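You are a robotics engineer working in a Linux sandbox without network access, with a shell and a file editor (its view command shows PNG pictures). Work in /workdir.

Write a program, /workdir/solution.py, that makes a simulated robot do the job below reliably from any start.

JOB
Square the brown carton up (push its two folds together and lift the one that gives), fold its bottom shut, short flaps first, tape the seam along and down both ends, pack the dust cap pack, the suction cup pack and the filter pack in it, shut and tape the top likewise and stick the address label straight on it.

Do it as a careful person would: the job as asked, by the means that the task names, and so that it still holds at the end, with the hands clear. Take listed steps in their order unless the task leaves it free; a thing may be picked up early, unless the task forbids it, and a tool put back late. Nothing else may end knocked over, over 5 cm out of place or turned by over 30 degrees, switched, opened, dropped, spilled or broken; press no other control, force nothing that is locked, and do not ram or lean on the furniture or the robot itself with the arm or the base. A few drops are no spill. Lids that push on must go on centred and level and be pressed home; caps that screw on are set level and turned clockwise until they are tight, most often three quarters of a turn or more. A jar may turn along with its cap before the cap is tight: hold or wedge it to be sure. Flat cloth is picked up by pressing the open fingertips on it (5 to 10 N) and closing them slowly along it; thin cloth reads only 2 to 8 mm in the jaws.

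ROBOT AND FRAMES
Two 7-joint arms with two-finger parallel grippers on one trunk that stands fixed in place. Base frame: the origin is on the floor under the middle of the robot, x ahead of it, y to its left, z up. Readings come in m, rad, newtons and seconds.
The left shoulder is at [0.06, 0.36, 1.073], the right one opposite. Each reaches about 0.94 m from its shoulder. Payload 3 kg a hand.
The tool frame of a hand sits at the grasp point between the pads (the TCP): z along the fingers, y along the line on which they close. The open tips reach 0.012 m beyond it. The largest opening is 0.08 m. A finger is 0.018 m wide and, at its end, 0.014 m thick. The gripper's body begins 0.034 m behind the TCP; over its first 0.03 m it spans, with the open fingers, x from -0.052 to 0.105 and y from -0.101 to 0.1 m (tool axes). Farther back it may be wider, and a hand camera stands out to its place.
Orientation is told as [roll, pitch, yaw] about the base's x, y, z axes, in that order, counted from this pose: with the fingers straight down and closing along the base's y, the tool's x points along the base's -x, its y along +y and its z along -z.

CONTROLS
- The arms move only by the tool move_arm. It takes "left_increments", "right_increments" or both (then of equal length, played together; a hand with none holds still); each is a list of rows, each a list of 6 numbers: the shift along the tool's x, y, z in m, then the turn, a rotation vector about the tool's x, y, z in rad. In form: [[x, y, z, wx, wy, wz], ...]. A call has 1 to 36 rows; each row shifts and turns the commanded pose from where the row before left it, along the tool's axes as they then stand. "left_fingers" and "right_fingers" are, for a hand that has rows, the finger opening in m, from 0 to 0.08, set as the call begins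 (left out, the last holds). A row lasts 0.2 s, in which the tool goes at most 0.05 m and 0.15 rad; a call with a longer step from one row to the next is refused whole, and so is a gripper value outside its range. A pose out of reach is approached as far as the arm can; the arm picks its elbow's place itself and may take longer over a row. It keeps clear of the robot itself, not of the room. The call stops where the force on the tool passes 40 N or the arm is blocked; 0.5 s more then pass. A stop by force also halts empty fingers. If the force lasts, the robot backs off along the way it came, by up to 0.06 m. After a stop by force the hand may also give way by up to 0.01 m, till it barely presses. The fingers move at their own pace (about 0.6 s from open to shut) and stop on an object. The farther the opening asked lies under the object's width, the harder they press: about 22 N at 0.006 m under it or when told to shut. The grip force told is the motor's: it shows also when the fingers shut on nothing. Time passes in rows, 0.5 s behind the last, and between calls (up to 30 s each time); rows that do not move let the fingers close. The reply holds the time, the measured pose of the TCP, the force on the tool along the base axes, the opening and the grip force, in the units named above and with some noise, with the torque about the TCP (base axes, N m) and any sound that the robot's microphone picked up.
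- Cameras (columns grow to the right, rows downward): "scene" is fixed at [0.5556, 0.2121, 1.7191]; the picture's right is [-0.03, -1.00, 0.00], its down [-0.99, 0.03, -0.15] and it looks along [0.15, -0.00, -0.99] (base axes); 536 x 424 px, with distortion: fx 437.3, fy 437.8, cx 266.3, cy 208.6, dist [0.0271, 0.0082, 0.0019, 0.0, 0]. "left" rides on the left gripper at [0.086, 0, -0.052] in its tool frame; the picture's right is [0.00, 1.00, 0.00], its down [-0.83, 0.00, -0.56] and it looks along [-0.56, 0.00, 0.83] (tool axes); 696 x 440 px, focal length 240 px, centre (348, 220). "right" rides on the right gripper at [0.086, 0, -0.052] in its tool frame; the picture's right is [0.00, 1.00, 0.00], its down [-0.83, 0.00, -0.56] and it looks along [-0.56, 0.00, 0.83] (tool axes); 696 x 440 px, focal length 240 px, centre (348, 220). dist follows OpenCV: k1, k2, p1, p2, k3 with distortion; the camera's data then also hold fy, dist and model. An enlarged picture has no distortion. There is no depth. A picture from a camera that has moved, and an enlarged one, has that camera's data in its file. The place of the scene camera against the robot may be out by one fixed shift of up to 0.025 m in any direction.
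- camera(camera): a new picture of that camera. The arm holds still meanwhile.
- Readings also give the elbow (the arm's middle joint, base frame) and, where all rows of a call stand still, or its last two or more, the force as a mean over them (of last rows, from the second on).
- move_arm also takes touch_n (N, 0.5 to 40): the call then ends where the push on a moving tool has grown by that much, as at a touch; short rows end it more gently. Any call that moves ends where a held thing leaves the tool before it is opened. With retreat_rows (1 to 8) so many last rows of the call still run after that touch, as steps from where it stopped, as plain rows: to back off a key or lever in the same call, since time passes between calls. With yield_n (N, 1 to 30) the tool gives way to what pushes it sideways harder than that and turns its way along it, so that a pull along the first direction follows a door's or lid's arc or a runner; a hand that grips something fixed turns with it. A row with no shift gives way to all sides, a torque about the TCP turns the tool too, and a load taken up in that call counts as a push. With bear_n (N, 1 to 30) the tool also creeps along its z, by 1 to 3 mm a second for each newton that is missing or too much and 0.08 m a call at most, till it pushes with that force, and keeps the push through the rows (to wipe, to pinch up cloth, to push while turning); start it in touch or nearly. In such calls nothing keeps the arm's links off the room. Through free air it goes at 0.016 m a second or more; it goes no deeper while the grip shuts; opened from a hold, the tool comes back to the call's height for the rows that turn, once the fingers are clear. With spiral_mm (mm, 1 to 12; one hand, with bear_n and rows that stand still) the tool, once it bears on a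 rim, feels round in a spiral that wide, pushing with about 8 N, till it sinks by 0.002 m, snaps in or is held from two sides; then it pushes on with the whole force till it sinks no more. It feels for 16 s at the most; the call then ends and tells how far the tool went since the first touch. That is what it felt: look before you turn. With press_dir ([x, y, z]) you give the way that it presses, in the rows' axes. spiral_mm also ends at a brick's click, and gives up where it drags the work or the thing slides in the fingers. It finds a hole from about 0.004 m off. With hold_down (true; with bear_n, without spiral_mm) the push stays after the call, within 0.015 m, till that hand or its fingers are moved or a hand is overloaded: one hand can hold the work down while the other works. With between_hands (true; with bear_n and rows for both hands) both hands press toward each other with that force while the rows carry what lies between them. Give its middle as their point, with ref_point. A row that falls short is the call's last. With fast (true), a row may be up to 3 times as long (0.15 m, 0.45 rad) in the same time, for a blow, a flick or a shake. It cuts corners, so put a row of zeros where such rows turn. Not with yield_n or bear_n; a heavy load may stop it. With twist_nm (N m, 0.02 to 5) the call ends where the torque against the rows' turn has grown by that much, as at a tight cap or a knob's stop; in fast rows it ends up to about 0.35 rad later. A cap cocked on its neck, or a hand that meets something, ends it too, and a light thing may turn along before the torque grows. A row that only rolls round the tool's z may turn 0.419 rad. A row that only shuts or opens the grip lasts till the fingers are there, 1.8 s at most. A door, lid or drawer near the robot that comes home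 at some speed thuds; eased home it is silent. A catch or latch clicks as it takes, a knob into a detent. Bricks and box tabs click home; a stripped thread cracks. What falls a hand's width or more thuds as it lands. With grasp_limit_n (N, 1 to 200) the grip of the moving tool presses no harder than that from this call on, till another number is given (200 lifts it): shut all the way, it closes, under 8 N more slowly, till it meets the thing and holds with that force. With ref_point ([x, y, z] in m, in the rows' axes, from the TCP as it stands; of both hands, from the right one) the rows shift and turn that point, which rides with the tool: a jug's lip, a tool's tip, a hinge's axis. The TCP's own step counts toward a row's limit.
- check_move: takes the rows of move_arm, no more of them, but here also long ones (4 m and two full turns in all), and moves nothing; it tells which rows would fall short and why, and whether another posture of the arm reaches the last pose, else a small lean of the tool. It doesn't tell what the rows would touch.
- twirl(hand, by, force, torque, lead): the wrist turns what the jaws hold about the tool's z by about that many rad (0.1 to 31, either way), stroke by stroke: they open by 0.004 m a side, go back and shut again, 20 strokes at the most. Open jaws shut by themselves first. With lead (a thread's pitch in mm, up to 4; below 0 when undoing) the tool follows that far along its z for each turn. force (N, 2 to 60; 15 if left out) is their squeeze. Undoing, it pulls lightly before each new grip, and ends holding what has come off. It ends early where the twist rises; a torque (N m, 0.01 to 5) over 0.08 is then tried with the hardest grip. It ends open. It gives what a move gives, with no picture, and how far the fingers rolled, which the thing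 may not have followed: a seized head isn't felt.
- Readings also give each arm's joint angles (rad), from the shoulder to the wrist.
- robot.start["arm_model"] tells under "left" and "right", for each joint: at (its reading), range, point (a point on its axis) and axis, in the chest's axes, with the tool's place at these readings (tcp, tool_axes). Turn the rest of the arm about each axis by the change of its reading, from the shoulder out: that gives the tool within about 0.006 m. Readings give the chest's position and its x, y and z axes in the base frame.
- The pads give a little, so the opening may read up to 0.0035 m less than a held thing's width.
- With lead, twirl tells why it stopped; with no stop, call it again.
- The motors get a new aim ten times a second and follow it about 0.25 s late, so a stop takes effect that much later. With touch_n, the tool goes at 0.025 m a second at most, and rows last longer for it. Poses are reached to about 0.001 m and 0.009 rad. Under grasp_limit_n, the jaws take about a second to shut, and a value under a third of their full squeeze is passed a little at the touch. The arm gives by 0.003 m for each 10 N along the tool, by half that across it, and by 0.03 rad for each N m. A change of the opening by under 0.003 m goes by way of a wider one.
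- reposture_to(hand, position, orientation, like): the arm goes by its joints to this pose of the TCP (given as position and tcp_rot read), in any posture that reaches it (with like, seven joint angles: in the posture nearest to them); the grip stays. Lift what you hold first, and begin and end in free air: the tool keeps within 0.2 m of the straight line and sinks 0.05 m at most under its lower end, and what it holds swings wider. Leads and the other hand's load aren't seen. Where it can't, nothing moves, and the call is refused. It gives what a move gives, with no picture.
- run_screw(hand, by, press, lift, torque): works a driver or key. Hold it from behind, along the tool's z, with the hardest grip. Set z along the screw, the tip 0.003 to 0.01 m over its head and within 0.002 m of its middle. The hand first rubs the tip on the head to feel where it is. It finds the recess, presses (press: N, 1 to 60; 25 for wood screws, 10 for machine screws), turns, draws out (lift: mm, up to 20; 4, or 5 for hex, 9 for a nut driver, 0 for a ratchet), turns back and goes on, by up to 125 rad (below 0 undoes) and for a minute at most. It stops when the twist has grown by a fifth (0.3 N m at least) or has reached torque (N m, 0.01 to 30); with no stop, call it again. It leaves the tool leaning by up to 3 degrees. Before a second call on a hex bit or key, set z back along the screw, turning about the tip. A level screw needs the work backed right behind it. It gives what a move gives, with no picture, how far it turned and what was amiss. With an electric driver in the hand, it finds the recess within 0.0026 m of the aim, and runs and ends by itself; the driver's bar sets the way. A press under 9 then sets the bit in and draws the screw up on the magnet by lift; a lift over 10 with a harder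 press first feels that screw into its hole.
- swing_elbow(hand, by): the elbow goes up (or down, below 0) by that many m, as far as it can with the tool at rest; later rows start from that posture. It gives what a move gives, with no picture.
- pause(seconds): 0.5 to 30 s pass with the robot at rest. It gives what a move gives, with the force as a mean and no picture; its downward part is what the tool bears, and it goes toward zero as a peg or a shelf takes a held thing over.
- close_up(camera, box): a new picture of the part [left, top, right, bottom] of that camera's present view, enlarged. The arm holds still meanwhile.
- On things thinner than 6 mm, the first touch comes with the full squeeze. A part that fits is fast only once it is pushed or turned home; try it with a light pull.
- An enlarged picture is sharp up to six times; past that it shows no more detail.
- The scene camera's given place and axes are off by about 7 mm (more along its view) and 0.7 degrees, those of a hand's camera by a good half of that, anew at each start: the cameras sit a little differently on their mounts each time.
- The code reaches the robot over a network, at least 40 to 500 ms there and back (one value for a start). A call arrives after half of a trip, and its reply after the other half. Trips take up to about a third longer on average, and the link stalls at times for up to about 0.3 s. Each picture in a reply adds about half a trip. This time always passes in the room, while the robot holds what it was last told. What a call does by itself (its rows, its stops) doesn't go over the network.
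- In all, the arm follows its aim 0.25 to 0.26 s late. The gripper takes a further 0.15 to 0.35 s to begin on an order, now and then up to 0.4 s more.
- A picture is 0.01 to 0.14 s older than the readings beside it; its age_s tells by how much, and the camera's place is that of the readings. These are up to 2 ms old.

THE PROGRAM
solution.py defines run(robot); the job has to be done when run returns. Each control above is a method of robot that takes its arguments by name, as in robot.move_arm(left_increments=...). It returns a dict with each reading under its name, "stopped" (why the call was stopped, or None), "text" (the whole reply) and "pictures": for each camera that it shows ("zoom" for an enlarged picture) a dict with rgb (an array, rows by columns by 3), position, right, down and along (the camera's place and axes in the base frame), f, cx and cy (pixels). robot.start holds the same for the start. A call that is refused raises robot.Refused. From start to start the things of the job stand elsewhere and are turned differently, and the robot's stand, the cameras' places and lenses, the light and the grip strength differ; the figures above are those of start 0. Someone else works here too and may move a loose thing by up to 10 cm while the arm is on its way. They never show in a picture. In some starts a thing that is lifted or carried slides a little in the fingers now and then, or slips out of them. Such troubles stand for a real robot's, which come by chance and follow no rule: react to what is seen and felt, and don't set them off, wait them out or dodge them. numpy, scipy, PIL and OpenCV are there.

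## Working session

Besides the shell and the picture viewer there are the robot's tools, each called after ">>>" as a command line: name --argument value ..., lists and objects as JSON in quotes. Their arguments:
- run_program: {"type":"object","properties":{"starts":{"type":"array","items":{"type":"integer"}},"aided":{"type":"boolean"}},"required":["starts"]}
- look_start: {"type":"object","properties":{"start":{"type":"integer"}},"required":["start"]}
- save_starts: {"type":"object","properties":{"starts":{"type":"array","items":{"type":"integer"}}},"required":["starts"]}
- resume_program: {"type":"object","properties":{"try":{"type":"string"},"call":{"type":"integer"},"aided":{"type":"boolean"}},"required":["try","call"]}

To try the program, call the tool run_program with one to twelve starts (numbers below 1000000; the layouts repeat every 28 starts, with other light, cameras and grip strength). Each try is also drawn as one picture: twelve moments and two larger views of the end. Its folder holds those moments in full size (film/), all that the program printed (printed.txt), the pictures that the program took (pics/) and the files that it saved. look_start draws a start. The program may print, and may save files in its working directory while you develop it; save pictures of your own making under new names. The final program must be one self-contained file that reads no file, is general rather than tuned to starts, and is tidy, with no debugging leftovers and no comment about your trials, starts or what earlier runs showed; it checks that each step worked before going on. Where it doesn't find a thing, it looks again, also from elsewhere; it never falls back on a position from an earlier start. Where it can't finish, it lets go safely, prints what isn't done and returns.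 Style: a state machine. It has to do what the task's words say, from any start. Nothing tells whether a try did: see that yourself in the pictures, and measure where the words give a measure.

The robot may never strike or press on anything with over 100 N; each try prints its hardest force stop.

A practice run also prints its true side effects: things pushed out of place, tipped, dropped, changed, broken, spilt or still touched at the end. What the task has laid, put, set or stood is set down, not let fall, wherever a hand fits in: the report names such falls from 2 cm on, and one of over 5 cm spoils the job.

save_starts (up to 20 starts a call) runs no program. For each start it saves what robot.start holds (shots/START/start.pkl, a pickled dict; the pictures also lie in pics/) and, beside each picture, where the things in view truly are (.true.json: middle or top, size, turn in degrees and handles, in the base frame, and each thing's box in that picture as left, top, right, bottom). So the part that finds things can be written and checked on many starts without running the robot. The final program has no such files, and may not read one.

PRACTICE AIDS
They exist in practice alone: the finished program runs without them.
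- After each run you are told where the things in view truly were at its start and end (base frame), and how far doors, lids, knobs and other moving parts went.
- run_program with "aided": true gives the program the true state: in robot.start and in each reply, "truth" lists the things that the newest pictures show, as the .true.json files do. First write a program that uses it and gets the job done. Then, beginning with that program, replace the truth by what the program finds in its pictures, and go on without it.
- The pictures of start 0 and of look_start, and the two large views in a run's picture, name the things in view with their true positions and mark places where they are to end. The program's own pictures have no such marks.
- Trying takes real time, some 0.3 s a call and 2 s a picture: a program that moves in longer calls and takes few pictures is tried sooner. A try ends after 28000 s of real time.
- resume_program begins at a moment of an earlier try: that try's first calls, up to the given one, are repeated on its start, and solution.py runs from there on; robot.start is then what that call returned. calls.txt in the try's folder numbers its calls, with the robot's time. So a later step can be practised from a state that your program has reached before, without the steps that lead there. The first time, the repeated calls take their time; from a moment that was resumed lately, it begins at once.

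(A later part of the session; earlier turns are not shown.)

```bash
cd /workdir; cat src/c0_moves.py
```

```text
# ---------------------------------------------------------------- handling the carton

ASKEW = 25
COVERED = 46  # From this angle on, a long flap presses risen short flaps down instead of jamming on them.

TIP = vec(0, 0, 0.012)
UPPER_EDGE, LOWER_EDGE = vec(-0.009, 0, 0.012), vec(0.009, 0, 0.012)
INNER_EDGE = vec(0, 0.04, 0.0115)
ROLLER = vec(-0.1786, -0.032, 0.004)
GUN_HOLD = Hold(turn=-12)

# Joint angles in which the arms leave each other room while the left one tapes and the right one holds the seam.
POSTURE = {'left': (-0.2, 0.8, 0.7, 1.4, -0.5, 0.9, -0.4), 'right': (0.35, 0.9, 0.3, 1.0, 0.65, 1.0, -1.52)}


def sliding_way(first, last, fixtures, packs):
    """Places on a way from the first to the last, bowed so that it keeps clear of other things."""
    def way(bow):
        return [Block(first.middle + s * (last.middle - first.middle) + sin(180 * s) * bow,
                      first.yaw + s * (last.yaw - first.yaw), first.size) for s in np.linspace(0, 1, 9)]

    def room(way, block):
        return np.clip(min(block.gap_to(place) for place in way[1:-1]), -0.01, 0.01)

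    ways = [way(0 * X)] + [way(size * heading(angle)) for size in (0.015, 0.03) for angle in range(90, 271, 45)]
    return max(ways, key=lambda way: sum(5 * room(way, block) for block in fixtures) + sum(room(way, pack) for pack in packs))


def gun_grasp(gun, up=0.0, hold=GUN_HOLD):
    return hold.placed(level(gun.at(-0.037, -0.019), TABLE + 0.033 + up), np.zeros(3), down(gun.yaw))


def label_grasp(label, back=0.0, up=0.0):
    R = axes(label.along * cos(30) - Z * sin(30), -label.across)
    return placed(level(label.at(-0.015 - back), TABLE + LABEL[2] + 0.002 + up), vec(0, 0, 0.031), R)


def on_long_flap(hand, carton, angle, reach=0.055, gap=0.0, slant=43):
    """A fingertip on the outside of that hand's long flap, folded in by the angle, this far from its crease."""
    outward = SIDE[hand] * carton.across
    flap, normal = Z * cos(angle) - outward * sin(angle), outward * cos(angle) + Z * sin(angle)
    R = side_axes(hand, rot(Z, -ASKEW if hand == 'right' else 0) @ carton.across, -Z, slant)
    gap += CARD / 2 + (0.009 * abs(normal @ R[:, 0]) if reach < FLAP else 0)
    point = carton.at(0.038, SIDE[hand] * SHORT / 2, LONG_CREASE) + reach * flap + gap * normal
    return placed(point, TIP + vec(0, -0.014 * np.sign(R[:, 1] @ carton.along), 0), R)


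def folding_right_flap(carton, first, last):
    """The right hand's way between these angles of its long flap. Halfway it leans well back, to leave the left hand room."""
    marks = (29, COVERED, 62)
    return [on_long_flap('right', carton, a, np.interp(a, marks, (FLAP, 0.068, 0.06)), 0, np.interp(a, marks, (50, 35, 43)))
            for a in sweep(first, last, 3)]


def spoke(flat, angle):
    """The direction from the flat carton's lower crease to its left fold, once that is lifted by the angle."""
    return Z * sin(angle) - flat.along * cos(angle)


def both(pose_of, values):
    """The ways of both hands through pose_of(hand, value)."""
    return {hand: [pose_of(hand, value) for value in values] for hand in HANDS}


def sweep(first, last, step):
    return np.linspace(first, last, max(1, math.ceil(abs(last - first) / step)) + 1)[1:]


class Handling(Sight):

    def drag(self, way):
        """Slides the flat carton through these places under the left hand's fingertips."""
        def pose(flat, up):
            creep = np.clip(0.8 * (flat.yaw - way[0].yaw), -20, 20)
            return placed(flat.at(0.025, 0, 0.0045 + up), TIP, down(flat.yaw + 90 + creep))

        self.go('left', pose(way[0], 0.1), pose(way[0], 0.015), fingers=0.08)
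        self.shift('left', -0.025 * Z, step=0.002, touch_n=3)
        self.shift('left', 0 * Z, hold=5, bear_n=8, press=-Z)
        up = self.pose('left')[0][2] - pose(way[0], 0)[0][2]
        self.go('left', *[pose(flat, up) for flat in way[1:]], step=0.007, turn=0.03, bear_n=8, press=-Z)
        self.shift('left', 0.03 * Z, step=0.01)

    def lifter(self, flat, point, tilt):
        """The left hand with the inside of its left fingertip at this point of the carton's left fold."""
        return placed(point, INNER_EDGE, rot(flat.across, -tilt) @ down(flat.yaw + 90))

    def push_open(self, flat):
        """Pushes the folds together and lifts the left one, until its long wall stands nearly upright."""
        def stop(out, up):
            return level(flat.at(FLAT[0] / 2 + out), TABLE + up), rot(flat.across, 48) @ down(flat.yaw)

        def lifter(up):
            return self.lifter(flat, level(flat.at(-FLAT[0] / 2 - 0.012), TABLE + up), 10)

        def lift(first, last):
            start = self.point('left', INNER_EDGE) - LONG * spoke(flat, first)
            push = self.force('left') @ spoke(flat, first)
            require(first < 20 or push > 1, 'the fold slipped off the finger')
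            inward = np.clip(0.0006 * (np.interp(last, [16, 28, 80], [20, 9, 7]) - push), -0.004, 0.004)
            self.go('left', *[self.lifter(flat, start + (LONG - inward * (a - first) / (last - first)) * spoke(flat, a),
                                          np.interp(a, [0, 30, 50, 75], [10, 20, 20, 6]))
                              for a in sweep(first, last, min(2, (last - first) / 3))])

        self.move({'left': [lifter(0.1), lifter(0.012)], 'right': [stop(0.025, 0.15), stop(0.025, 0.025)]},
                  fingers={'left': 0.08, 'right': 0.04})
        for hand, up in (('left', 0.001), ('right', 0.003)):
            self.shift(hand, -0.018 * Z, step=0.001, touch_n=2)
            self.shift(hand, up * Z)
        self.shift_both(lambda h: (0.026 if h == 'left' else -0.011) * flat.along, step=0.003)
        angles = (0, 1, 3, 6, 9, 12, 15, 19, 24, 30, 38, 46, 54, 62, 69, 75)
        for first, last in zip(angles, angles[1:]):
            try:
                lift(first, last)
            except Trouble:
                self.shift('left', 0 * Z, hold=4, bear_n=6, press=-spoke(flat, last))
                lift(min(last - 1, math.degrees(math.asin((self.point('left', INNER_EDGE)[2] - TABLE - 0.006) / LONG))), last)
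        self.shift('left', 0 * Z, hold=5, bear_n=8, press=-spoke(flat, 85))
        self.go('right', *[(self.pose('right')[0] + out * flat.along + up * Z, None) for out, up in ((0.025, 0.005), (0.1, 0.12))])

    def bend_walls(self, flat, farthest):
        """Bends the opened carton well past square and keeps it there, so that it springs back to square.

        The left fingertip rides on the upper left edge; the right hand props the upper right one."""
        def arc(first, last, share=1.0):
            start = self.point('left', INNER_EDGE)
            return [start + LONG * (spoke(flat, a) - spoke(flat, first)) * vec(share, share, 1) for a in sweep(first, last, 1.5)]

        def lifter(points):
            return [self.lifter(flat, point, 6) for point in points]

        def prop(point):
            return placed(point + (SHORT + 0.003) * flat.along, vec(-0.009, 0, 0), side_axes('right', -flat.along, -Z, 42))

        def bear(first, last, newtons):
            self.go('left', *lifter(arc(first, last)), hold=3, bear_n=newtons, press=-spoke(flat, (first + last) / 2))

        def angle():
            return 90 + math.degrees(math.acos(min(1, (self.point('left', INNER_EDGE)[2] - TABLE - 0.002) / LONG)))

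        self.go('right', (level(flat.at(0.42), 1.0), side_axes('right', -flat.along, -Z, 60)))
        for first in (82, 92, 102):
            bear(first, first + 10, 6)
        way = arc(angle(), farthest, 0.8)
        self.go('right', prop(way[-1] + 0.04 * flat.along), prop(way[-1]), step=0.02)
        self.go('left', *lifter(way))
        self.call('pause', seconds=30)
        way = arc(angle(), 122)
        self.move({'left': lifter(way), 'right': [prop(point) for point in way]})
        bear(angle(), 110, 4)
        bear(angle(), 91, 4)
        self.shift('left', 0.012 * Z, step=0.001)
        self.shift('left', 0.08 * Z)

    def carry(self, carton, goal, tip, grip=(0.0, 0.0)):
        """Squeezes the long walls between both hands and sets the carton down at the goal.

        On the way it is tipped away from the robot by `tip` degrees. `grip` is where it is held: along, up."""
        lean = -55 if tip else -10

        def grasp(hand, spread, lean=lean, rise=0.0):
            toward = -Z * cos(lean) - carton.along * sin(lean)
            point = carton.at(grip[0], SIDE[hand] * (SHORT / 2 + CARD / 2 + spread), grip[1] + rise)
            return placed(point, UPPER_EDGE, side_axes(hand, carton.across, toward, 42))

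        self.move({h: [grasp(h, 0.06, lean / 2, 0.14), grasp(h, 0.035, rise=0.04), grasp(h, 0.018)] for h in HANDS}, fingers=0.04)
        self.move(both(grasp, [0.003]), step=0.003)
        squeeze = dict(bear_n=7, between_hands=True)
        self.shift_both(lambda h: 0 * Z, hold=10, **squeeze)
        held = {hand: self.pose(hand) for hand in HANDS}
        width = (self.point('left', UPPER_EDGE) - self.point('right', UPPER_EDGE)) @ carton.across
        require(abs(width - SHORT) < 0.02, 'the carton is not between the hands')

        def carried(hand, state):
            middle, yaw, angle = state
            turn = rot(Z, yaw - carton.yaw) @ rot(carton.across, angle)
            return middle + turn @ (held[hand][0] - carton.middle), turn @ held[hand][1]

        high = TABLE + 0.18 if tip else carton.middle[2] + 0.015
        way = [(level(carton.middle, high), carton.yaw, 0)]
        way += [(level(carton.middle + s * (goal.middle - carton.middle), high),
                 carton.yaw + s * (goal.yaw - carton.yaw), tip * s) for s in sweep(0, 1, 1 / 15)]
        self.move(both(carried, way + [(goal.at(up=0.008), goal.yaw, tip)]), step=0.015, **squeeze)
        for up in (0.003, 0.001, -0.001, -0.003, -0.005, -0.007):
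            self.move(both(carried, [(goal.at(up=up), goal.yaw, tip)]), step=0.001, hold=3, **squeeze)
            if self.force('left')[2] + self.force('right')[2] > 2:
                break
        self.shift_both(lambda h: SIDE[h] * 0.012 * goal.across, step=0.003)
        self.shift_both(lambda h: SIDE[h] * 0.03 * goal.across + 0.09 * Z)

    def fold_short_flaps(self, carton):
        """Each hand bends one short flap in well past level, so that it springs back less."""
        def pose(hand, angle, reach=0.04, gap=0.0):
            outward, lean = SIDE[hand] * carton.along, np.interp(angle, [20, 90], [0, 15])
            R = axes(-Z * cos(lean) - outward * sin(lean), SIDE[hand] * carton.across)
            flap, normal = Z * cos(angle) - outward * sin(angle), outward * cos(angle) + Z * sin(angle)
            gap += CARD / 2 + 0.007 * abs(sin(angle - 90 + lean))
            point = carton.at(SIDE[hand] * LONG / 2, 0, SHORT_CREASE) + reach * flap + gap * normal
            return placed(point, vec(0, -0.047 * np.sign(R[:, 1] @ outward), 0.012), R)

        self.move({h: [(level(self.pose(h)[0], carton.middle[2] + 0.19), None), pose(h, 0, 0.14, 0.014), pose(h, 0, 0.045, 0.014)]
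                   for h in HANDS}, fingers=0.08)
        self.move(both(pose, sweep(-5, 124, 5)))
        self.call('pause', seconds=6)
        self.move(both(pose, sweep(124, 55, 8)))
        self.shift_both(lambda h: 0.09 * Z)

    def take_seam_posture(self, carton):
        """Brings the right hand above its long flap, in the posture that leaves the left arm room."""
        above = within_reach('right', *on_long_flap('right', carton, 0, 0.15, 0.025))
        rising = within_reach('right', level(self.pose('right')[0], above[0][2]), self.pose('right')[1])
        self.move({'left': [(carton.at(0.03, 0.2, 0.19), None)], 'right': [(None, None), rising, above]},
                  fingers={'left': 0.08, 'right': 0.002}, slack=0.03)
        self.reposture('right', above, POSTURE['right'])

    def cover_short_flaps(self, carton):
        """The left hand keeps the short flaps down until the right long flap covers them.

        That flap is first led by its edge, pressing down, so that the light carton does not slide."""
        def on_edge(angle, gap=0.0):
            return on_long_flap('right', carton, angle, FLAP, gap, 50)

        def holding(up):
            return placed(carton.at(0, 0.052, SHORT_CREASE + CARD / 2 + up), UPPER_EDGE, side_axes('left', carton.across, -Z, 102))

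        self.take_seam_posture(carton)
        self.go('right', within_reach('right', *on_long_flap('right', carton, 0, 0.11, 0.025)), on_edge(0, 0.02))
        self.go('left', holding(0.13), holding(0.045), fingers=0.08)
        self.go('left', holding(-0.002), step=0.004)
        self.go('right', on_edge(0, -0.005), step=0.003)
        self.shift('right', 0 * Z, hold=5, bear_n=10, press=-Z)
        angle = 3
        while angle < 29 and (offset := self.pose('right')[0] - on_edge(angle)[0])[2] > -0.006:
            first, angle = angle, angle + 13
            self.go('right', *[(on_edge(a)[0] + offset, None) for a in sweep(first, angle, 2)],
                    bear_n=10, press=-Z * cos(angle) - carton.across * sin(angle))
        self.go('right', *folding_right_flap(carton, angle, COVERED))
        self.go('left', holding(0.125), step=0.015)

    def shut_right_flap(self, carton, left_angle):
        """The left hand waits behind its own flap, which stands at that angle, while the right one folds on."""
        self.go('left', on_long_flap('left', carton, left_angle, 0.115, 0.035), on_long_flap('left', carton, left_angle, gap=0.015),
                fingers=0.03)
        require(not self.go('right', *folding_right_flap(carton, COVERED, 84), touch_n=20), 'the long flap is jammed')
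        self.go('right', *folding_right_flap(carton, 84, 90))
        self.shift('right', 0 * Z, hold=6, bear_n=12, press=-Z, hold_down=True)

    def shut_left_flap(self, carton, left_angle):
        """The right hand ends on the seam and keeps both flaps shut."""
        self.go('left', *[on_long_flap('left', carton, a) for a in sweep(left_angle - 5, 92, 4)], hold=2)
        self.shift('left', 0 * Z, hold=6, bear_n=15, press=-Z, hold_down=True)
        to_seam = (carton.middle - self.point('right', LOWER_EDGE)) @ carton.across
        self.shift('right', to_seam * carton.across, step=0.003, hold=2, bear_n=5, press=-Z, fingers=0.05)
        self.shift('right', 0 * Z, hold=8, bear_n=13, press=-Z, hold_down=True)
        self.shift('left', 0.02 * Z, step=0.004)
        self.shift('left', 0.1 * Z + 0.12 * carton.across)

    def open_left_flap(self, carton):
        """Bends the left long flap outward to make room for a hand; the right hand steadies the carton."""
        def hook(angle, reach=0.055, gap=0.0):
            flap, normal = Z * cos(angle) + carton.across * sin(angle), Z * sin(angle) - carton.across * cos(angle)
            point = carton.at(-0.02, SHORT / 2, LONG_CREASE) + reach * flap + (CARD / 2 + gap) * normal
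            return placed(point, LOWER_EDGE, side_axes('left', carton.across, -Z, 70))

        def pinch(up):
            return carton.at(-0.03, -SHORT / 2, LONG_CREASE + FLAP + up), down(carton.yaw)

        self.move({'left': [hook(0, 0.13, 0.018), hook(0, 0.055, 0.018)], 'right': [pinch(0.05), pinch(-0.012)]}, fingers=0.03)
        self.grip('right', 0.0)
        self.shift('right', 0 * Z, hold=5, bear_n=6, press=-Z, hold_down=True)
        self.go('left', *[hook(a) for a in sweep(-10, 85, 5)])
        self.call('pause', seconds=5)
        self.go('left', *[hook(a) for a in sweep(85, 35, 10)], hook(35, 0.1, 0.04))
        self.grip('right', 0.03, 3)
        self.shift_both(lambda h: 0.08 * Z + (h == 'left') * 0.12 * carton.across)

    def lower_into(self, carton, along, roll, height):
        """Sets the held pack down in the carton, with the hand rolled toward the far end and its camera over the open flap."""
        R = rot(carton.across, -roll) @ rot(carton.along, 10) @ axes(-Z, carton.across)
        end = level(carton.at(along, 0.001 + 0.004 * roll / 35), height)
        lead = 0.01 * roll / 35 * carton.along
        way = [(level(end + lead, 0.97), R), (level(end + lead, 0.85), R), (level(end, 0.835), R)]
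        self.go('left', (level(self.pose('left')[0], 1.0), None), (level(end, 1.02), R))
        self.go('left', way[0])
        self.go('left', *way[1:], step=0.008)
        self.go('left', (end, R), step=0.002, touch_n=3)
        self.grip('left', self.gap('left') + 0.01, 4)
        self.go('left', *way[::-1], step=0.015)
```

```bash
cd /workdir; cat src/e0_job.py
```

```text
# ---------------------------------------------------------------- the job

WORK_YAW = 32
STEPS = ('square the carton', 'shut and tape the bottom', 'pack the three packs', 'shut and tape the top', 'stick the label on')

# The stances while the bottom or the top is being shut, and the angle at which the left long flap then starts.
End = namedtuple('End', 'open ajar shut left_angle')
BOTTOM, TOP = End(UPENDED, UPENDED_AJAR, UPENDED_SHUT, 0), End(UPRIGHT_WIDE, UPRIGHT_AJAR, UPRIGHT_SHUT, -48)

# The state in which to go on after a setback, where it is not the same again.
AFTER_SETBACK = {'square_carton': 'check_square', 'check_square': 'align_carton', 'fold_right': 'fold_short',
                 'fold_left': 'shut_again', 'tape': 'check_tape', 'return_gun': 'check_tape', 'take_label_off': 'stick_label', 'stick_label': 'check_label'}


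class Job(Packing):
    """A state machine: each state is a method that does one step, checks it and returns the name of the next."""

    def __init__(self, robot):
        super().__init__(robot)
        self.done, self.spot, self.end, self.tapings = [], None, BOTTOM, Counter()
        self.gun_home, self.gun_in_hand, self.gun_fell, self.gun_lies = None, False, False, None

    def run(self):
        state, visits, setbacks = 'survey', Counter(), Counter()
        while state:
            try:
                visits[state] += 1
                require(visits[state] < (30 if state in ('align_carton', 'clear_packs', 'pack') else 10), 'it gets no further')
                state = getattr(self, state)()
            except Trouble as trouble:
                print(f'{state}: {trouble}')
                setbacks[state] += 1
                going_on = setbacks[state] < 5
                recovered = self.recover(['left'] if going_on and state == 'fetch_gun' else HANDS)
                state = AFTER_SETBACK.get(state, state) if going_on and recovered else None
        if set(STEPS) - set(self.done):
            print('Not done:', ', '.join(step for step in STEPS if step not in self.done))

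    def recover(self, hands):
        """Puts down what is held, lifts these hands clear and looks for a pack that was lost; tells whether that worked."""
        for _ in range(3):
            try:
                self.let_go(hands)
                if self.carried:
                    self.find_lost_pack(self.carried[0])
                return True
            except Trouble as trouble:
                print(f'recovering: {trouble}')
        return False

    def let_go(self, hands):
        if self.gun_in_hand:
            self.call('pause', seconds=1)
            self.gun_fell = self.gap('left') < 0.012
            if not self.gun_fell:
                self.shift('left', max(0.02, 1.02 - self.point('left', ROLLER)[2]) * Z, step=0.02, slack=0.05)
                self.gun = self.put_gun_down(self.gun_home)
            self.gun_in_hand = False
        if self.carried and self.holds_pack():
            self.set_down(self.packs[self.carried[0]])
        for hand in hands:
            p, R = self.pose(hand)
            if p[2] < ABOVE_ALL - 0.01:
                back = p - 0.025 * R[:, 2]
                self.go(hand, within_reach(hand, back, R), within_reach(hand, back + 0.02 * Z, R), step=0.005, slack=0.03,
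                        fingers=min(0.08, self.gap(hand) + 0.012))
        for hand in sorted(hands, key=lambda hand: -self.pose(hand)[0][2]):
            self.withdraw(hand)
            self.ease(hand)

    def find_lost_pack(self, name):
        if self.carton and self.packs_in_carton(name):
            self.packed[name] = self.packs.pop(name)
        else:
            self.packs[name] = self.search_pack(name, shapes(name))
        self.carried = None

    # ------------------------------------------------------------ parts of several states

    def bring(self, spot, yaw):
        """Looks for the carton and sets it on the spot, if it is not there."""
        for _ in range(3):
            self.carton = self.find_carton(self.carton)
            goal = Carton(spot, yaw, self.carton.stance)
            if apart(self.carton, goal) < 0.02 and abs(self.carton.yaw - yaw) < 5:
                return
            low = self.carton.middle[2] < TABLE + 0.1
            self.carry(self.carton, goal, 0, (-0.03, 0.038 if low else 0))
            self.carton = goal
        raise Trouble('the carton does not stay on its spot')

    def tip(self, stance, grip=(0, 0)):
        goal = Carton(self.spot, 0, stance)
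        self.carry(self.carton, goal, 90, grip)
        self.carton = goal

    def label_place(self):
        return Block(self.carton.at(-0.007, LABEL_SIDE), self.carton.yaw, (*LABEL[:2], UPRIGHT_SHUT.size[2] + 0.001))

    def packs_in_carton(self, name):
        """Whether the pack's colour shows on the carton's floor."""
        self.travel({'left': (level(self.carton.at(0, 0.12), 1.07), side_axes('left', self.carton.across, -Z, 90))}, fingers=0.08)
        view = self.view('left')
        floor = grid((0, 0, 0), (0.09, 0.05, 0), (0.004, 0.004, 1)) @ self.carton.axes.T + self.carton.middle
        colours = sample(view.colour, view.pixels(floor))
        return np.mean(likeness(name, colours) * (colours[:, 0] > 4)) > 0.01

    # ------------------------------------------------------------ states

    def survey(self):
        self.overview(OVERVIEWS[0])
        for hand in HANDS:
            self.calibrate(hand)
        views = self.overview(OVERVIEWS[0])
        self.find_table(views)
        near, right, left = self.table
        self.spot = vec(near + 0.095, 0.19 - 0.8 * max(0, near - 0.53), 0)
        middle = vec(near + 0.22, (right + left) / 2, 0)
        self.flat = self.search('flat carton', lambda views: flat_in(views, Block(middle - 0.07 * X - 0.1 * Y, -90, FLAT), (0.15, 0.24, 60)),
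                                0.14, seen=views)
        self.gun = self.search('tape gun', lambda views: gun_in(views[:1], Block(middle + 0.25 * Y, 0, GUN), (0.18, 0.27, 60)),
                               0.35, seen=views)
        self.label = self.search('label', lambda views: label_in(views[1:], Block(middle - 0.35 * Y, 0, LABEL), (0.18, 0.27, 56)),
                                 0.3, seen=views)
        views = views[1:] + self.overview(OVERVIEWS[1])
        self.packs = {name: self.search_pack(name, [size], views) for name, size in PACKS.items()}
        return 'align_carton'

    def align_carton(self):
        """Slides the flat carton to where both hands reach its folds; packs on that way are moved first."""
        self.carton = None
        goal = Block(self.spot + vec(0.005, 0.1, 0), -90, FLAT)
        way = sliding_way(self.flat, goal, self.fixtures(), self.packs.values())
        blocking = [name for name, pack in self.packs.items() if min(place.gap_to(pack) for place in way[1:]) < 0.005]
        if blocking and self.improve(blocking, True):
            return 'align_carton'
        self.withdraw('right')
        self.flat = self.find_flat(self.flat)
        if apart(self.flat, goal) < 0.012 and abs(self.flat.yaw - goal.yaw) < 4:
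            return 'clear_packs'
        if apart(self.flat, way[0]) < 0.012:
            self.drag(sliding_way(self.flat, goal, self.fixtures(), self.packs.values()))
            self.flat = self.find_flat(goal)
        return 'align_carton'

    def clear_packs(self):
        waiting = [name for name, pack in self.packs.items() if self.in_the_way(pack)]
        if waiting:
            require(self.improve(waiting, True), f'the {waiting[0]} cannot be moved out of the way')
            return 'clear_packs'
        self.withdraw('right')
        before, self.flat = self.flat, self.find_flat(self.flat)
        return 'square_carton' if apart(before, self.flat) < 0.01 else 'align_carton'

    def square_carton(self):
        self.push_open(self.flat)
        self.bend_walls(self.flat, 132)
        return 'check_square'

    def check_square(self):
        self.carton = self.find_carton(Carton(self.flat.at(0.095), self.flat.yaw + 90, TUBE))
        require(abs(self.carton.skew) < 12, 'the carton does not stay square')
        self.done.append(STEPS[0])
        return 'upend_carton'

    def upend_carton(self):
        self.tip(UPENDED)
        return 'fold_short'

    def fold_short(self):
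        self.carton = self.carton.as_in(self.end.open)
        self.bring(self.spot, WORK_YAW)
        self.fold_short_flaps(self.carton)
        self.cover_short_flaps(self.carton)
        return 'fold_right'

    def fold_right(self):
        self.shut_right_flap(self.carton, self.end.left_angle)
        return 'fold_left'

    def fold_left(self):
        self.carton = self.carton.as_in(self.end.shut)
        self.shut_left_flap(self.carton, self.end.left_angle)
        return 'fetch_gun'

    def shut_again(self):
        """Sets the right hand to long flaps that have sprung up part of the way; if they are upright, all is folded anew."""
        self.carton = self.find_carton(self.carton, stances=self.end[:3])
        if self.carton.stance is self.end.open:
            return 'fold_short'
        self.bring(self.spot, WORK_YAW)
        self.take_seam_posture(self.carton)
        self.go('right', *[within_reach('right', *on_long_flap('right', self.carton, 30, reach, 0.02, 50)) for reach in (0.13, FLAP)],
                *folding_right_flap(self.carton, 29, COVERED))
        return 'fold_right'

    def fetch_gun(self):
        """Brings the gun upright beside the carton, while the right hand keeps the seam shut."""
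        self.shift('right', 0 * Z, hold=3, bear_n=13, press=-Z, hold_down=True)
        self.carton = self.find_carton(self.carton, ['left'])
        before, self.gun = self.gun, self.find_gun(self.gun)
        if self.gun_home is None or apart(before, self.gun) > 0.03 and not self.gun_fell:
            self.gun_home = self.gun
        self.gun_fell = False
        if np.linalg.norm(out_of_reach(self.gun)) > 0.006:
            self.gun = self.slide_gun(self.gun, out_of_reach(self.gun))
            self.gun = self.find_gun(self.gun)
        self.grip_gun(self.gun)
        self.gun_in_hand = True
        self.raise_gun(self.gun, self.carton)
        hold = self.gun_hold()
        turned, slid = abs(hold.angle - GUN_HOLD.angle), np.linalg.norm(hold.slide)
        require(turned < 9 and slid < 0.012, 'the tape gun has slipped in the fingers')
        self.gun_lies = GUN_HOLD if turned < 1.5 and slid < 0.003 else hold
        return 'tape'

    def tape(self):
        self.tapings[self.end] += 1
        self.lay_tape(self.carton, self.gun_lies)
        return 'return_gun'

    def return_gun(self):
        self.gun = self.put_gun_down(self.gun_home)
        self.gun_in_hand = False
        if apart(self.gun, self.gun_home) > 0.02 and self.end is TOP:
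            self.gun = self.find_gun(self.gun)
            self.gun = self.slide_gun(self.gun, self.gun_home.middle - self.gun.middle)
        return 'check_tape'

    def check_tape(self):
        self.carton = self.find_carton(self.carton, stances=self.end[:3])
        missing = self.missing_tape(self.carton)
        if missing and self.tapings[self.end] < 3:
            return 'shut_again'
        self.carton = self.carton.as_in(self.end.shut)
        if missing:
            print(f'No tape shows on the {missing}')
        else:
            self.done.append(STEPS[1] if self.end is BOTTOM else STEPS[3])
        return 'turn_on_end' if self.end is BOTTOM else 'take_label_off'

    def turn_on_end(self):
        self.bring(self.spot, 0)
        self.tip(ON_END)
        return 'turn_upright'

    def turn_upright(self):
        self.carton = self.find_carton(self.carton)
        self.tip(UPRIGHT, (-0.036, 0))
        self.end = TOP
        return 'make_room'

    def make_room(self):
        self.bring(self.spot, WORK_YAW)
        self.open_left_flap(self.carton)
        self.carton = self.carton.as_in(UPRIGHT_WIDE)
        return 'pack'

    def pack(self):
        if not self.packs:
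            self.done.append(STEPS[2])
            return 'fold_short'
        self.carton = self.find_carton(self.carton)
        name = next(iter(self.packs))
        grasp = self.packing_grasp(name, self.packs[name])
        if grasp is None:
            require(self.improve([name], False), f'the {name} cannot be reached')
        elif self.hover(name, 'left', grasp.aimed(self.packs[name])):
            self.lift(name, grasp)
            _, along, roll = PLACES[name]
            below = self.packed['suction cup pack'].size[2] if name == 'filter pack' else 0
            self.lower_into(self.carton, along, roll, TABLE + 0.009 + below + self.packs[name].size[2] + 0.0003 * roll)
            require(self.packs_in_carton(name), f'the {name} does not show in the carton')
            self.packed[name], self.carried = self.packs.pop(name), None
        return 'pack'

    def take_label_off(self):
        hand = np.vstack([hand_points(label_grasp(self.label, back), 0.056) for back in (0, 0.04)])
        spots = [self.spot + shift * Y for shift in np.arange(0, 0.1, 0.02)]
        self.bring(max(spots, key=lambda spot: min(0.025, Carton(spot, WORK_YAW, UPRIGHT_SHUT).hull.distance(hand))), WORK_YAW)
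        self.withdraw('left')
        self.label = self.find_label(self.label)
        self.take_label(self.label)
        return 'stick_label'

    def stick_label(self):
        self.grip('right', 0.0)
        hold = self.label_hold(self.carton)
        if hold is None:
            return 'take_label_off'
        self.lay_label(self.carton, hold)
        return 'check_label'

    def check_label(self):
        self.carton = self.find_carton(self.carton)
        label, contrast = label_in(self.look_at(self.carton), self.label_place(), (0.06, 0.04, 24), WHITER)
        if contrast < 0.22:
            return 'stick_label'
        self.withdraw('right')
        self.press_label(label)
        self.carton = self.find_carton(self.carton)
        label, contrast = label_in(self.look_at(self.carton), label, (0.02, 0.02, 8), WHITER)
        require(contrast > 0.25, 'the label has come off')
        if abs(label.yaw - self.carton.yaw) < 5:
            self.done.append(STEPS[4])
        return 'finish'

    def finish(self):
        self.withdraw(*HANDS)
        return None


def run(robot):
    Job(robot).run()
```

```bash
cd /workdir; cat src/d0_packs.py; cat dev/dv.py
```

```text
# ---------------------------------------------------------------- handling the packs

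def pose_cost(hand, pose, opening, obstacles):
    """Zero for a pose with room and reach to spare; None if the hand cannot take it."""
    reach = min(reach_left(hand, pose), reach_left(hand, (pose[0] + 0.05 * Z, pose[1])))
    if reach < 0.005:
        return None
    points = hand_points(pose, opening)
    room = min([points[:, 2].min() - TABLE] + [block.distance(points) for block in obstacles])
    return None if room < 0.005 else 150 * max(0, 0.013 - room) + 30 * max(0, 0.02 - reach)


def ranked(choices, cost_of):
    """The choices whose cost is not None, cheapest first."""
    rated = [(cost_of(choice), choice) for choice in choices]
    return [choice for cost, choice in sorted((r for r in rated if r[0] is not None), key=lambda r: r[0])]


class Grasp:
    """A grasp of a pack across its width, from above: pitched about the closing line, rolled about the pack's length."""

    def __init__(self, hand, flip, pitch=0, roll=0, slide=0.0):
        self.hand, self.flip, self.pitch, self.roll, self.slide = hand, flip, pitch, roll, slide
        self.effort = abs(pitch) / 30 + abs(roll) / 15 + abs(slide) / 0.04

    def opening(self, pack):
        return min(0.08, pack.size[1] + 0.018 + 0.0005 * abs(self.roll))

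    def holding(self, pack):
        """The tool's pose once the pack, at this place, lies true between the pads."""
        yaw, depth = pack.yaw + self.flip, 0.002 + 0.0003 * abs(self.roll) + 0.0001 * abs(self.pitch)
        p = pack.at(up=pack.size[2] / 2 - depth) - self.slide * heading(yaw)
        return p, rot(heading(yaw + 90), self.pitch) @ down(yaw)

    def aimed(self, pack):
        p, R = self.holding(pack)
        return p, rot(pack.along, self.roll) @ R

    def cost(self, pack, obstacles, setting_down=False):
        cost = pose_cost(self.hand, self.holding(pack) if setting_down else self.aimed(pack), self.opening(pack), obstacles)
        return None if cost is None else cost + self.effort


PLAIN_GRASPS = [Grasp(hand, flip) for hand in HANDS for flip in (0, 180)]
ALL_GRASPS = [Grasp(hand, flip, pitch, roll, slide) for hand in HANDS for flip in (0, 180)
              for pitch in (0, -12, 12, -24, 24) for roll in (0, -10, 10) for slide in (0, -0.02, 0.02)]

# Where each pack goes in the carton: the grasp's slide, the hand's place along the carton, and its roll toward the far end.
PLACES = {'dust cap pack': (0.015, 0.043, 36), 'suction cup pack': (0.0, -0.002, 0), 'filter pack': (0.0, -0.002, 0)}


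def shapes(name):
    """The pack's size when it lies flat, on its side and on its end."""
    length, width, height = PACKS[name]
    return (length, width, height), (length, height, width), (width, height, length)


class Packing(Sticking):

    def __init__(self, robot):
        super().__init__(robot)
        self.packs, self.packed, self.carried = {}, {}, None
        self.flat = self.carton = self.gun = self.label = None

    def spot_pack(self, name, views, area, sizes):
        """The pack in these views and how clearly it shows; the gun and the standing carton have like colours."""
        views = [view.near(view.open > 0, 0) for view in views]
        for view in views:
            for block in [self.gun] + ([self.carton.hull] if self.carton else []):
                view.hide(corners(block))
        pack, contrast, density = pack_in(views, name, area, sizes)
        return pack, min(contrast, 2 * density)

    def search_pack(self, name, sizes, seen=()):
        area = (self.table.near - 0.02, self.table.right - 0.05, self.table.near + 0.42, self.table.left)
        return self.search(name, lambda views: self.spot_pack(name, views, area, sizes), 0.17, seen=seen)

    def find_pack(self, name, hand, pose):
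        """Looks for the pack with that hand, which ends at this pose."""
        def come():
            self.withdraw(*[other for other in HANDS if other != hand])
            self.travel({hand: pose}, fingers=0.08)

        come()
        before = self.packs[name]
        area = np.r_[before.middle[:2] - 0.13, before.middle[:2] + 0.13].clip(self.table.right - 0.05)
        pack, clearness = self.spot_pack(name, [self.view(hand)], area, [before.size])
        if clearness < 0.27:
            pack = self.search_pack(name, shapes(name))
            come()
        return Block(pack.middle, wrap(pack.yaw, before.yaw, 180), pack.size)

    def fixtures(self):
        return [self.label, Block(self.label.at(0.026), self.label.yaw, FEEDER), self.gun]

    def obstacles(self, but=None):
        others = [pack for name, pack in self.packs.items() if name != but]
        return others + self.fixtures() + [self.carton.hull if self.carton else self.flat]

    def in_the_way(self, pack):
        """Whether the pack lies where the carton and the hands will work, or out of reach behind that."""
        zones = [Block(self.spot + vec(0.02, 0.16, 0), 0, (0.3, 0.77, 0.04)), Block(self.spot + vec(0.3, 0.26, 0), 0, (0.3, 0.6, 0.04))]
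        return min(zone.gap_to(pack) for zone in zones) < 0.003

    def free(self, pack, obstacles, room):
        outline = pack.outline()
        return (outline[:, 0].min() > self.table.near - 0.003 and self.table.right - 0.003 < outline[:, 1].min()
                and outline[:, 1].max() < self.table.left and min(block.gap_to(pack) for block in obstacles) > room)

    def packing_grasp(self, name, pack):
        grasps = [Grasp('left', flip, slide=PLACES[name][0]) for flip in (0, 180)]
        return next(iter(ranked(grasps, lambda grasp: grasp.cost(pack, self.obstacles(name)))), None)

    def plan_move(self, name, parking):
        """A grasp of the pack and a place to set it down: out of the way if parking, else fit for the packing grasp."""
        pack, obstacles = self.packs[name], self.obstacles(name)
        grasps = ranked(ALL_GRASPS, lambda grasp: grasp.cost(pack, obstacles))[:20]

        def slot_cost(slot):
            if not self.free(slot, obstacles, 0.025) or parking and self.in_the_way(slot):
                return None
            grasp = self.packing_grasp(name, slot)
            if grasp is None:
                return 3 + slot.middle[0] if parking else None
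            return grasp.cost(slot, obstacles) + slot.middle[0] + 0.5 * np.linalg.norm(slot.middle - self.spot)

        rows = np.r_[self.table.right + np.arange(0.025, 0.2, 0.015), self.spot[1] + np.arange(0.58, 0.75, 0.04)]
        slots = ranked([Block((x, y), yaw, pack.size) for x in self.table.near + np.arange(0.05, 0.32, 0.02) for y in rows
                        for yaw in (0, 90, 180, 270)] if grasps else [], slot_cost)
        options = []
        for grasp in grasps:
            for slot in slots:
                cost = grasp.cost(slot, obstacles, True)
                if cost is not None and cost < grasp.effort + 0.3:
                    options.append((grasp.cost(pack, obstacles) + slot_cost(slot), grasp, slot))
                    break
        return min(options, key=lambda option: option[0])[1:] if options else None

    def plan_slide(self, name):
        """A fingertip pose on the pack, and a short slide after which the pack is easy to grasp."""
        pack, obstacles = self.packs[name], self.obstacles(name)

        def fingertip(hand, yaw, lean):
            return hand, placed(pack.at(up=pack.size[2] / 2 + 0.0002 * abs(lean)), TIP, rot(heading(yaw + 90), lean) @ down(yaw))

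        def touch_cost(touch, shift=0 * Z):
            hand, (p, R) = touch
            cost = pose_cost(hand, (p + shift, R), 0.01, obstacles)
            return None if cost is None else cost + 1 + R[2, 2]

        touches = ranked([fingertip(hand, yaw, lean) for hand in HANDS for yaw in range(0, 360, 20) for lean in range(-40, 41, 10)],
                         touch_cost)
        room = min(0.005, min(block.gap_to(pack) for block in obstacles) - 0.001)
        for length in (0.03, 0.05, 0.08, 0.11, 0.15):
            for angle in sorted(range(0, 360, 15), key=cos):
                shift = length * heading(angle)
                way = [Block(pack.middle + share * shift, pack.yaw, pack.size) for share in sweep(0, 1, 0.01 / length)]
                if all(self.free(place, obstacles, room) for place in way) and any(
                        (grasp.cost(way[-1], obstacles) or 0) < 0.1 and grasp.cost(way[-1], obstacles) is not None for grasp in PLAIN_GRASPS):
                    for touch in touches:
                        if None not in (touch_cost(touch, shift / 2), touch_cost(touch, shift)):
                            return *touch, shift
        return None

    def hover(self, name, hand, pose):
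        """Looks at the pack from above the pose; tells whether it still lies where it was seen before."""
        before = self.packs[name]
        pack = self.packs[name] = self.find_pack(name, hand, (pose[0] + 0.14 * Z, pose[1]))
        return apart(pack, before) < 0.008 and abs(pack.yaw - before.yaw) < 8 and (pack.size == before.size).all()

    def lift(self, name, grasp):
        pack, hand = self.packs[name], grasp.hand
        p, R = grasp.aimed(pack)
        self.go(hand, (p + 0.045 * Z, R), fingers=grasp.opening(pack))
        self.carried = name, grasp
        require(not self.go(hand, (p, R), step=0.005, touch_n=8), 'something is in the way of the fingers')
        self.grip(hand, 0.0, 6)
        self.shift(hand, 0.07 * Z, step=0.015)
        require(self.holds_pack(), f'the {name} is not in the hand')

    def holds_pack(self):
        name, grasp = self.carried
        return abs(self.gap(grasp.hand) - self.packs[name].size[1]) < 0.008 and self.reply[grasp.hand + '_grip_force'] > 8

    def set_down(self, place):
        (name, grasp), height = self.carried, ABOVE_ALL if self.carton else TABLE + 0.17
        hand, (p, R) = grasp.hand, grasp.holding(place)
        self.go(hand, within_reach(hand, level(self.pose(hand)[0], height), self.pose(hand)[1]),
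                within_reach(hand, level(p, height), R), (p + 0.05 * Z, R), (p + 0.02 * Z, R))
        self.go(hand, (p - 0.008 * Z, R), step=0.002, touch_n=3)
        require(self.holds_pack(), f'the {name} is not in the hand')
        self.grip(hand, min(0.08, self.gap(hand) + 0.016), 4)
        self.packs[name], self.carried = place, None
        self.shift(hand, 0.05 * Z, step=0.02)

    def move_pack(self, name, parking):
        """Sets the pack down in a better place; tells whether there was a way to try."""
        plan = self.plan_move(name, parking)
        if plan and self.hover(name, plan[0].hand, plan[0].aimed(self.packs[name])):
            self.lift(name, plan[0])
            self.set_down(plan[1])
        return bool(plan)

    def slide_pack(self, name):
        """Draws the pack out of a tight place with a fingertip; tells whether there was a way to try."""
        plan, before = self.plan_slide(name), self.packs[name]
        if plan and self.hover(name, *plan[:2]):
            hand, (p, R), shift = plan
            pack = self.packs[name]
            self.go(hand, (p + pack.middle - before.middle + 0.015 * Z, R), fingers=0.01)
            self.shift(hand, -0.025 * Z, step=0.002, touch_n=2)
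            self.shift(hand, 0 * Z, hold=3, bear_n=5, press=-Z)
            self.shift(hand, shift, step=0.006, bear_n=5, press=-Z)
            self.shift(hand, 0.04 * Z, step=0.01)
            self.packs[name] = Block(pack.middle + shift, pack.yaw, pack.size)
        return bool(plan)

    def improve(self, names, parking):
        """One step toward a better place for one of these packs; failing that, a neighbour makes way.

        Tells whether there was a step to try."""
        neighbours = [other for other in self.packs if other not in names
                      and any(self.packs[other].gap_to(self.packs[name]) < 0.08 for name in names)]
        return any(any(self.move_pack(name, parking) for name in group) or any(map(self.slide_pack, group))
                   for group in (names, neighbours))
import sys, glob, pickle, time, os, inspect, traceback
sys.path.insert(0,'/workdir/dev')
for _f in sorted(glob.glob('/workdir/src/[a-y]*.py')): exec(compile(open(_f).read(),_f,'exec'))
np.set_printoptions(precision=3, suppress=True, linewidth=200)
def true_carton(b):
    T=b.truth; g=lambda *ks: next((np.array(T[k]['centre']) for k in ks if k in T),None)
    f,k,l,r=g('brown carton'),g('brown carton back wall'),g('brown carton left wall'),g('brown carton right wall')
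    if abs(l[2]-r[2])<.1: return (l+r)/2,wrap(bearing(l-r),0,180)
    return (f+k+l+r)/4,wrap(bearing(f-k)-90,0,180)
def err(b,t,period=360): return np.r_[(b.middle-t.middle)[:2]*1000,wrap(b.yaw-t.yaw,0,period)]
class Stop(Exception): pass
class Stub:
    def true_flat(s):
        t=s.truth['brown carton inside']; e=heading(t['yaw']); return Block(vec(*t['top'])+0.042*np.cross(Z,e)+0.075*e,t['yaw'],FLAT)
    def true_label(s):
        t=s.truth['address label']; return Block(t['centre'],t['yaw']+90,LABEL)
    def true_pack(s,name):
        t=s.truth.get(name,dict(centre=(0,0),yaw=0)); return Block(t['centre'],t['yaw'],PACKS[name])
    def true_gun(s):
        t=s.truth.get('red tape gun',dict(centre=(0,0),yaw=0)); return Block(t['centre'],t['yaw'],GUN)
SKIP=('_play','call','move','go','shift','shift_both','<lambda>','wrapped','<genexpr>','<listcomp>','run','play','<module>','view','w')
class Dev(Job,Stub):
    "logs every call and every fit; truth is used for the log only"
    until=None; cap=620
    def __init__(s, robot):
        super().__init__(robot); s.truth={}; s.n=0; s.note(robot.start); s.ang=''; s.t0=time.time(); s.ref=None
        G=globals()
        for fn in ('flat_in','gun_in','label_in','carton_in','pack_in','handle_in','mount_error','hold_in','tape_shows'):
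            G.setdefault('_'+fn,G[fn]); G[fn]=s.logged(fn,G['_'+fn])
        for st in [k for k,v in Job.__dict__.items() if inspect.isfunction(v) and v.__code__.co_argcount==1 and k not in('run','__init__','label_place')]: setattr(s,st,s.state(st))
    def state(s,st):
        f=getattr(s,st)
        def w():
            if st==s.until: raise Stop()
            print('== #%d %s t=%d real=%d'%(s.n,st,s.reply['time_s'],time.time()-s.t0))
            try: return f()
            except Trouble as e:
                print('TROUBLE #%d'%s.n,st,e); s.troubles.append('#%d %s: %s'%(s.n,st,str(e)[:50])); raise
        return w
    def logged(s,fn,f):
        def w(*a,**k):
            t0=time.process_time(); r=f(*a,**k); dt=time.process_time()-t0
            try:
                if fn=='mount_error': print('FIT',fn,r)
                elif fn=='tape_shows': s.tapes=getattr(s,'tapes','')+'.#'[bool(r)]
                elif fn in('handle_in','hold_in'):
                    h=r if fn=='handle_in' else r[0]; print('FIT #%d'%s.n,fn,h and (h.slide*1000).round(1),h and round(h.angle,1),'' if fn=='handle_in' else round(r[1],2),end=' ')
                    hand='left' if fn=='handle_in' else 'right'; g=s.truth['red tape gun' if hand=='left' else 'address label']; p,R=s.pose(hand); c=R.T@(g['centre']-p)
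                    if hand=='left': d=R.T@(g['handles'][0]-p)-c; sig=-math.degrees(math.atan2(d[2],d[0])); print('true',((c-rot(Y,sig)@vec(-.037,.019,.004))*1000).round(1),round(sig,1))
                    else: print('true',c,g['yaw'])
                else:
                    b=r[0]; print('FIT #%d'%s.n,fn,a[1] if fn=='pack_in' else '',len(a[0]),b.middle[:2],round(b.yaw,1),np.round(r[1:],2),'cpu %.1f'%dt,end=' ')
                    if fn!='pack_in': print('guess',err(b,a[1]).round(0),end=' ')
                    if fn=='carton_in': print(b.stance.top,b.size[2],'skew',round(b.skew,1),end=' ')
                    t={'flat_in':s.true_flat,'gun_in':s.true_gun,'label_in':s.true_label,'pack_in':lambda:s.true_pack(a[1]),'carton_in':lambda:Carton(*true_carton(s),b.stance)}[fn]()
                    print('err',err(b,t,180).round(1))
            except Exception: print()
            return r
        return w
    def note(s,r):
        for t in r.get('truth',[]) or []: s.truth[t['name']]=t
    def where(s): return '>'.join([f.function for f in inspect.stack(0) if f.function not in SKIP and '/src/' in f.filename][:3][::-1])
    def call(s,name,**kw):
        if s.n>s.cap: raise Stop()
        s.n+=1; r=super().call(name,**kw); s.note(r); o=['#%d'%s.n,s.where()]
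        if name!='move_arm': o.append(name)
        o+=[f'{k[:5]}={kw[k]:.3g}' for k in ('bear_n','touch_n') if k in kw]
        for h in HANDS:
            if h+'_increments' in kw or abs(s.force(h)).max()>2.5:
                p,F,C=s.pose(h)[0],vec(*s.reply.get(h+'_mean force',s.force(h))),s.carton
                if h=='left' and s.gun_in_hand: p=s.point(h,GUN_HOLD.point(ROLLER)); F=F+4.3*Z
                if C: p,F=(p-C.middle)@C.axes,F@C.axes
                o.append(h[0].upper()+'(%d %d %d) F(%.1f %.1f %.1f) g%.1f'%(*(p*1000).round(),*F,s.gap(h)*1000))
                if h=='left' and s.gun_in_hand: o.append('T%.2f'%np.dot(s.reply['left_wrist_torque'],C.across))
        if r['stopped'] and 'as was asked' not in r['stopped']: o.append('STOP '+r['stopped'][:70])
        for l in r['text'].split('\n'):
            if 'out of reach' in l: o.append('REACH '+l[l.find('('):][:100])
            if 'heard' in l: o.append(l[:60])
        q=[(h[0],*np.round(s.reply[h+'_joint angles'],2).tolist(),round(s.reply[h+'_elbow'][2],2)) for h in HANDS]
        with open('joints.txt','a') as f: print('#%d'%s.n,o[1],*q[0],*q[1],file=f)
        a=s.angles()
        if a!=s.ang: o.append('{'+a+'}'); s.ang=a
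        print(*o); return r
    def angles(s): return ' '.join('%s=%s'%(''.join(w[0] for w in n.split()[2:]),round(t['now'])) for n,t in sorted(s.truth.items()) if 'now' in t and ('flap' in n or 'left' in n) and abs(t['now'])>1.5)
    def view(s,hand,*a):
        v=super().view(hand,*a)
        pickle.dump(dict(hand=hand,where=s.where(),jpg=cv2.imencode('.png',v.rgb)[1],position=v.position,axes=v.axes,focal=v.focal,centre=v.centre,open=np.packbits(v.open>0),wood=s.wood[hand],truth=dict(s.truth),poses={h:s.pose(h) for h in HANDS},gaps={h:s.gap(h) for h in HANDS},carton=s.carton,gun=s.gun,label=s.label,packs=dict(s.packs),flat=s.flat,table=s.table),open('v%03d.pkl'%s.n,'wb'))
        return v
    def play(s,until=None):
        s.until=until; s.troubles=[]; out=sys.stdout; sys.stdout=open('log.txt','a',1); crash=''
        try: s.run()
        except Stop: pass
        except Exception: traceback.print_exc(file=sys.stdout); crash='CRASH'
        print('calls',s.n,'real',round(time.time()-s.t0),getattr(s,'tapes','')); sys.stdout=out; print(crash,'done',len(s.done),'calls',s.n,getattr(s,'tapes',''),*s.troubles[:8],sep='; ')
```

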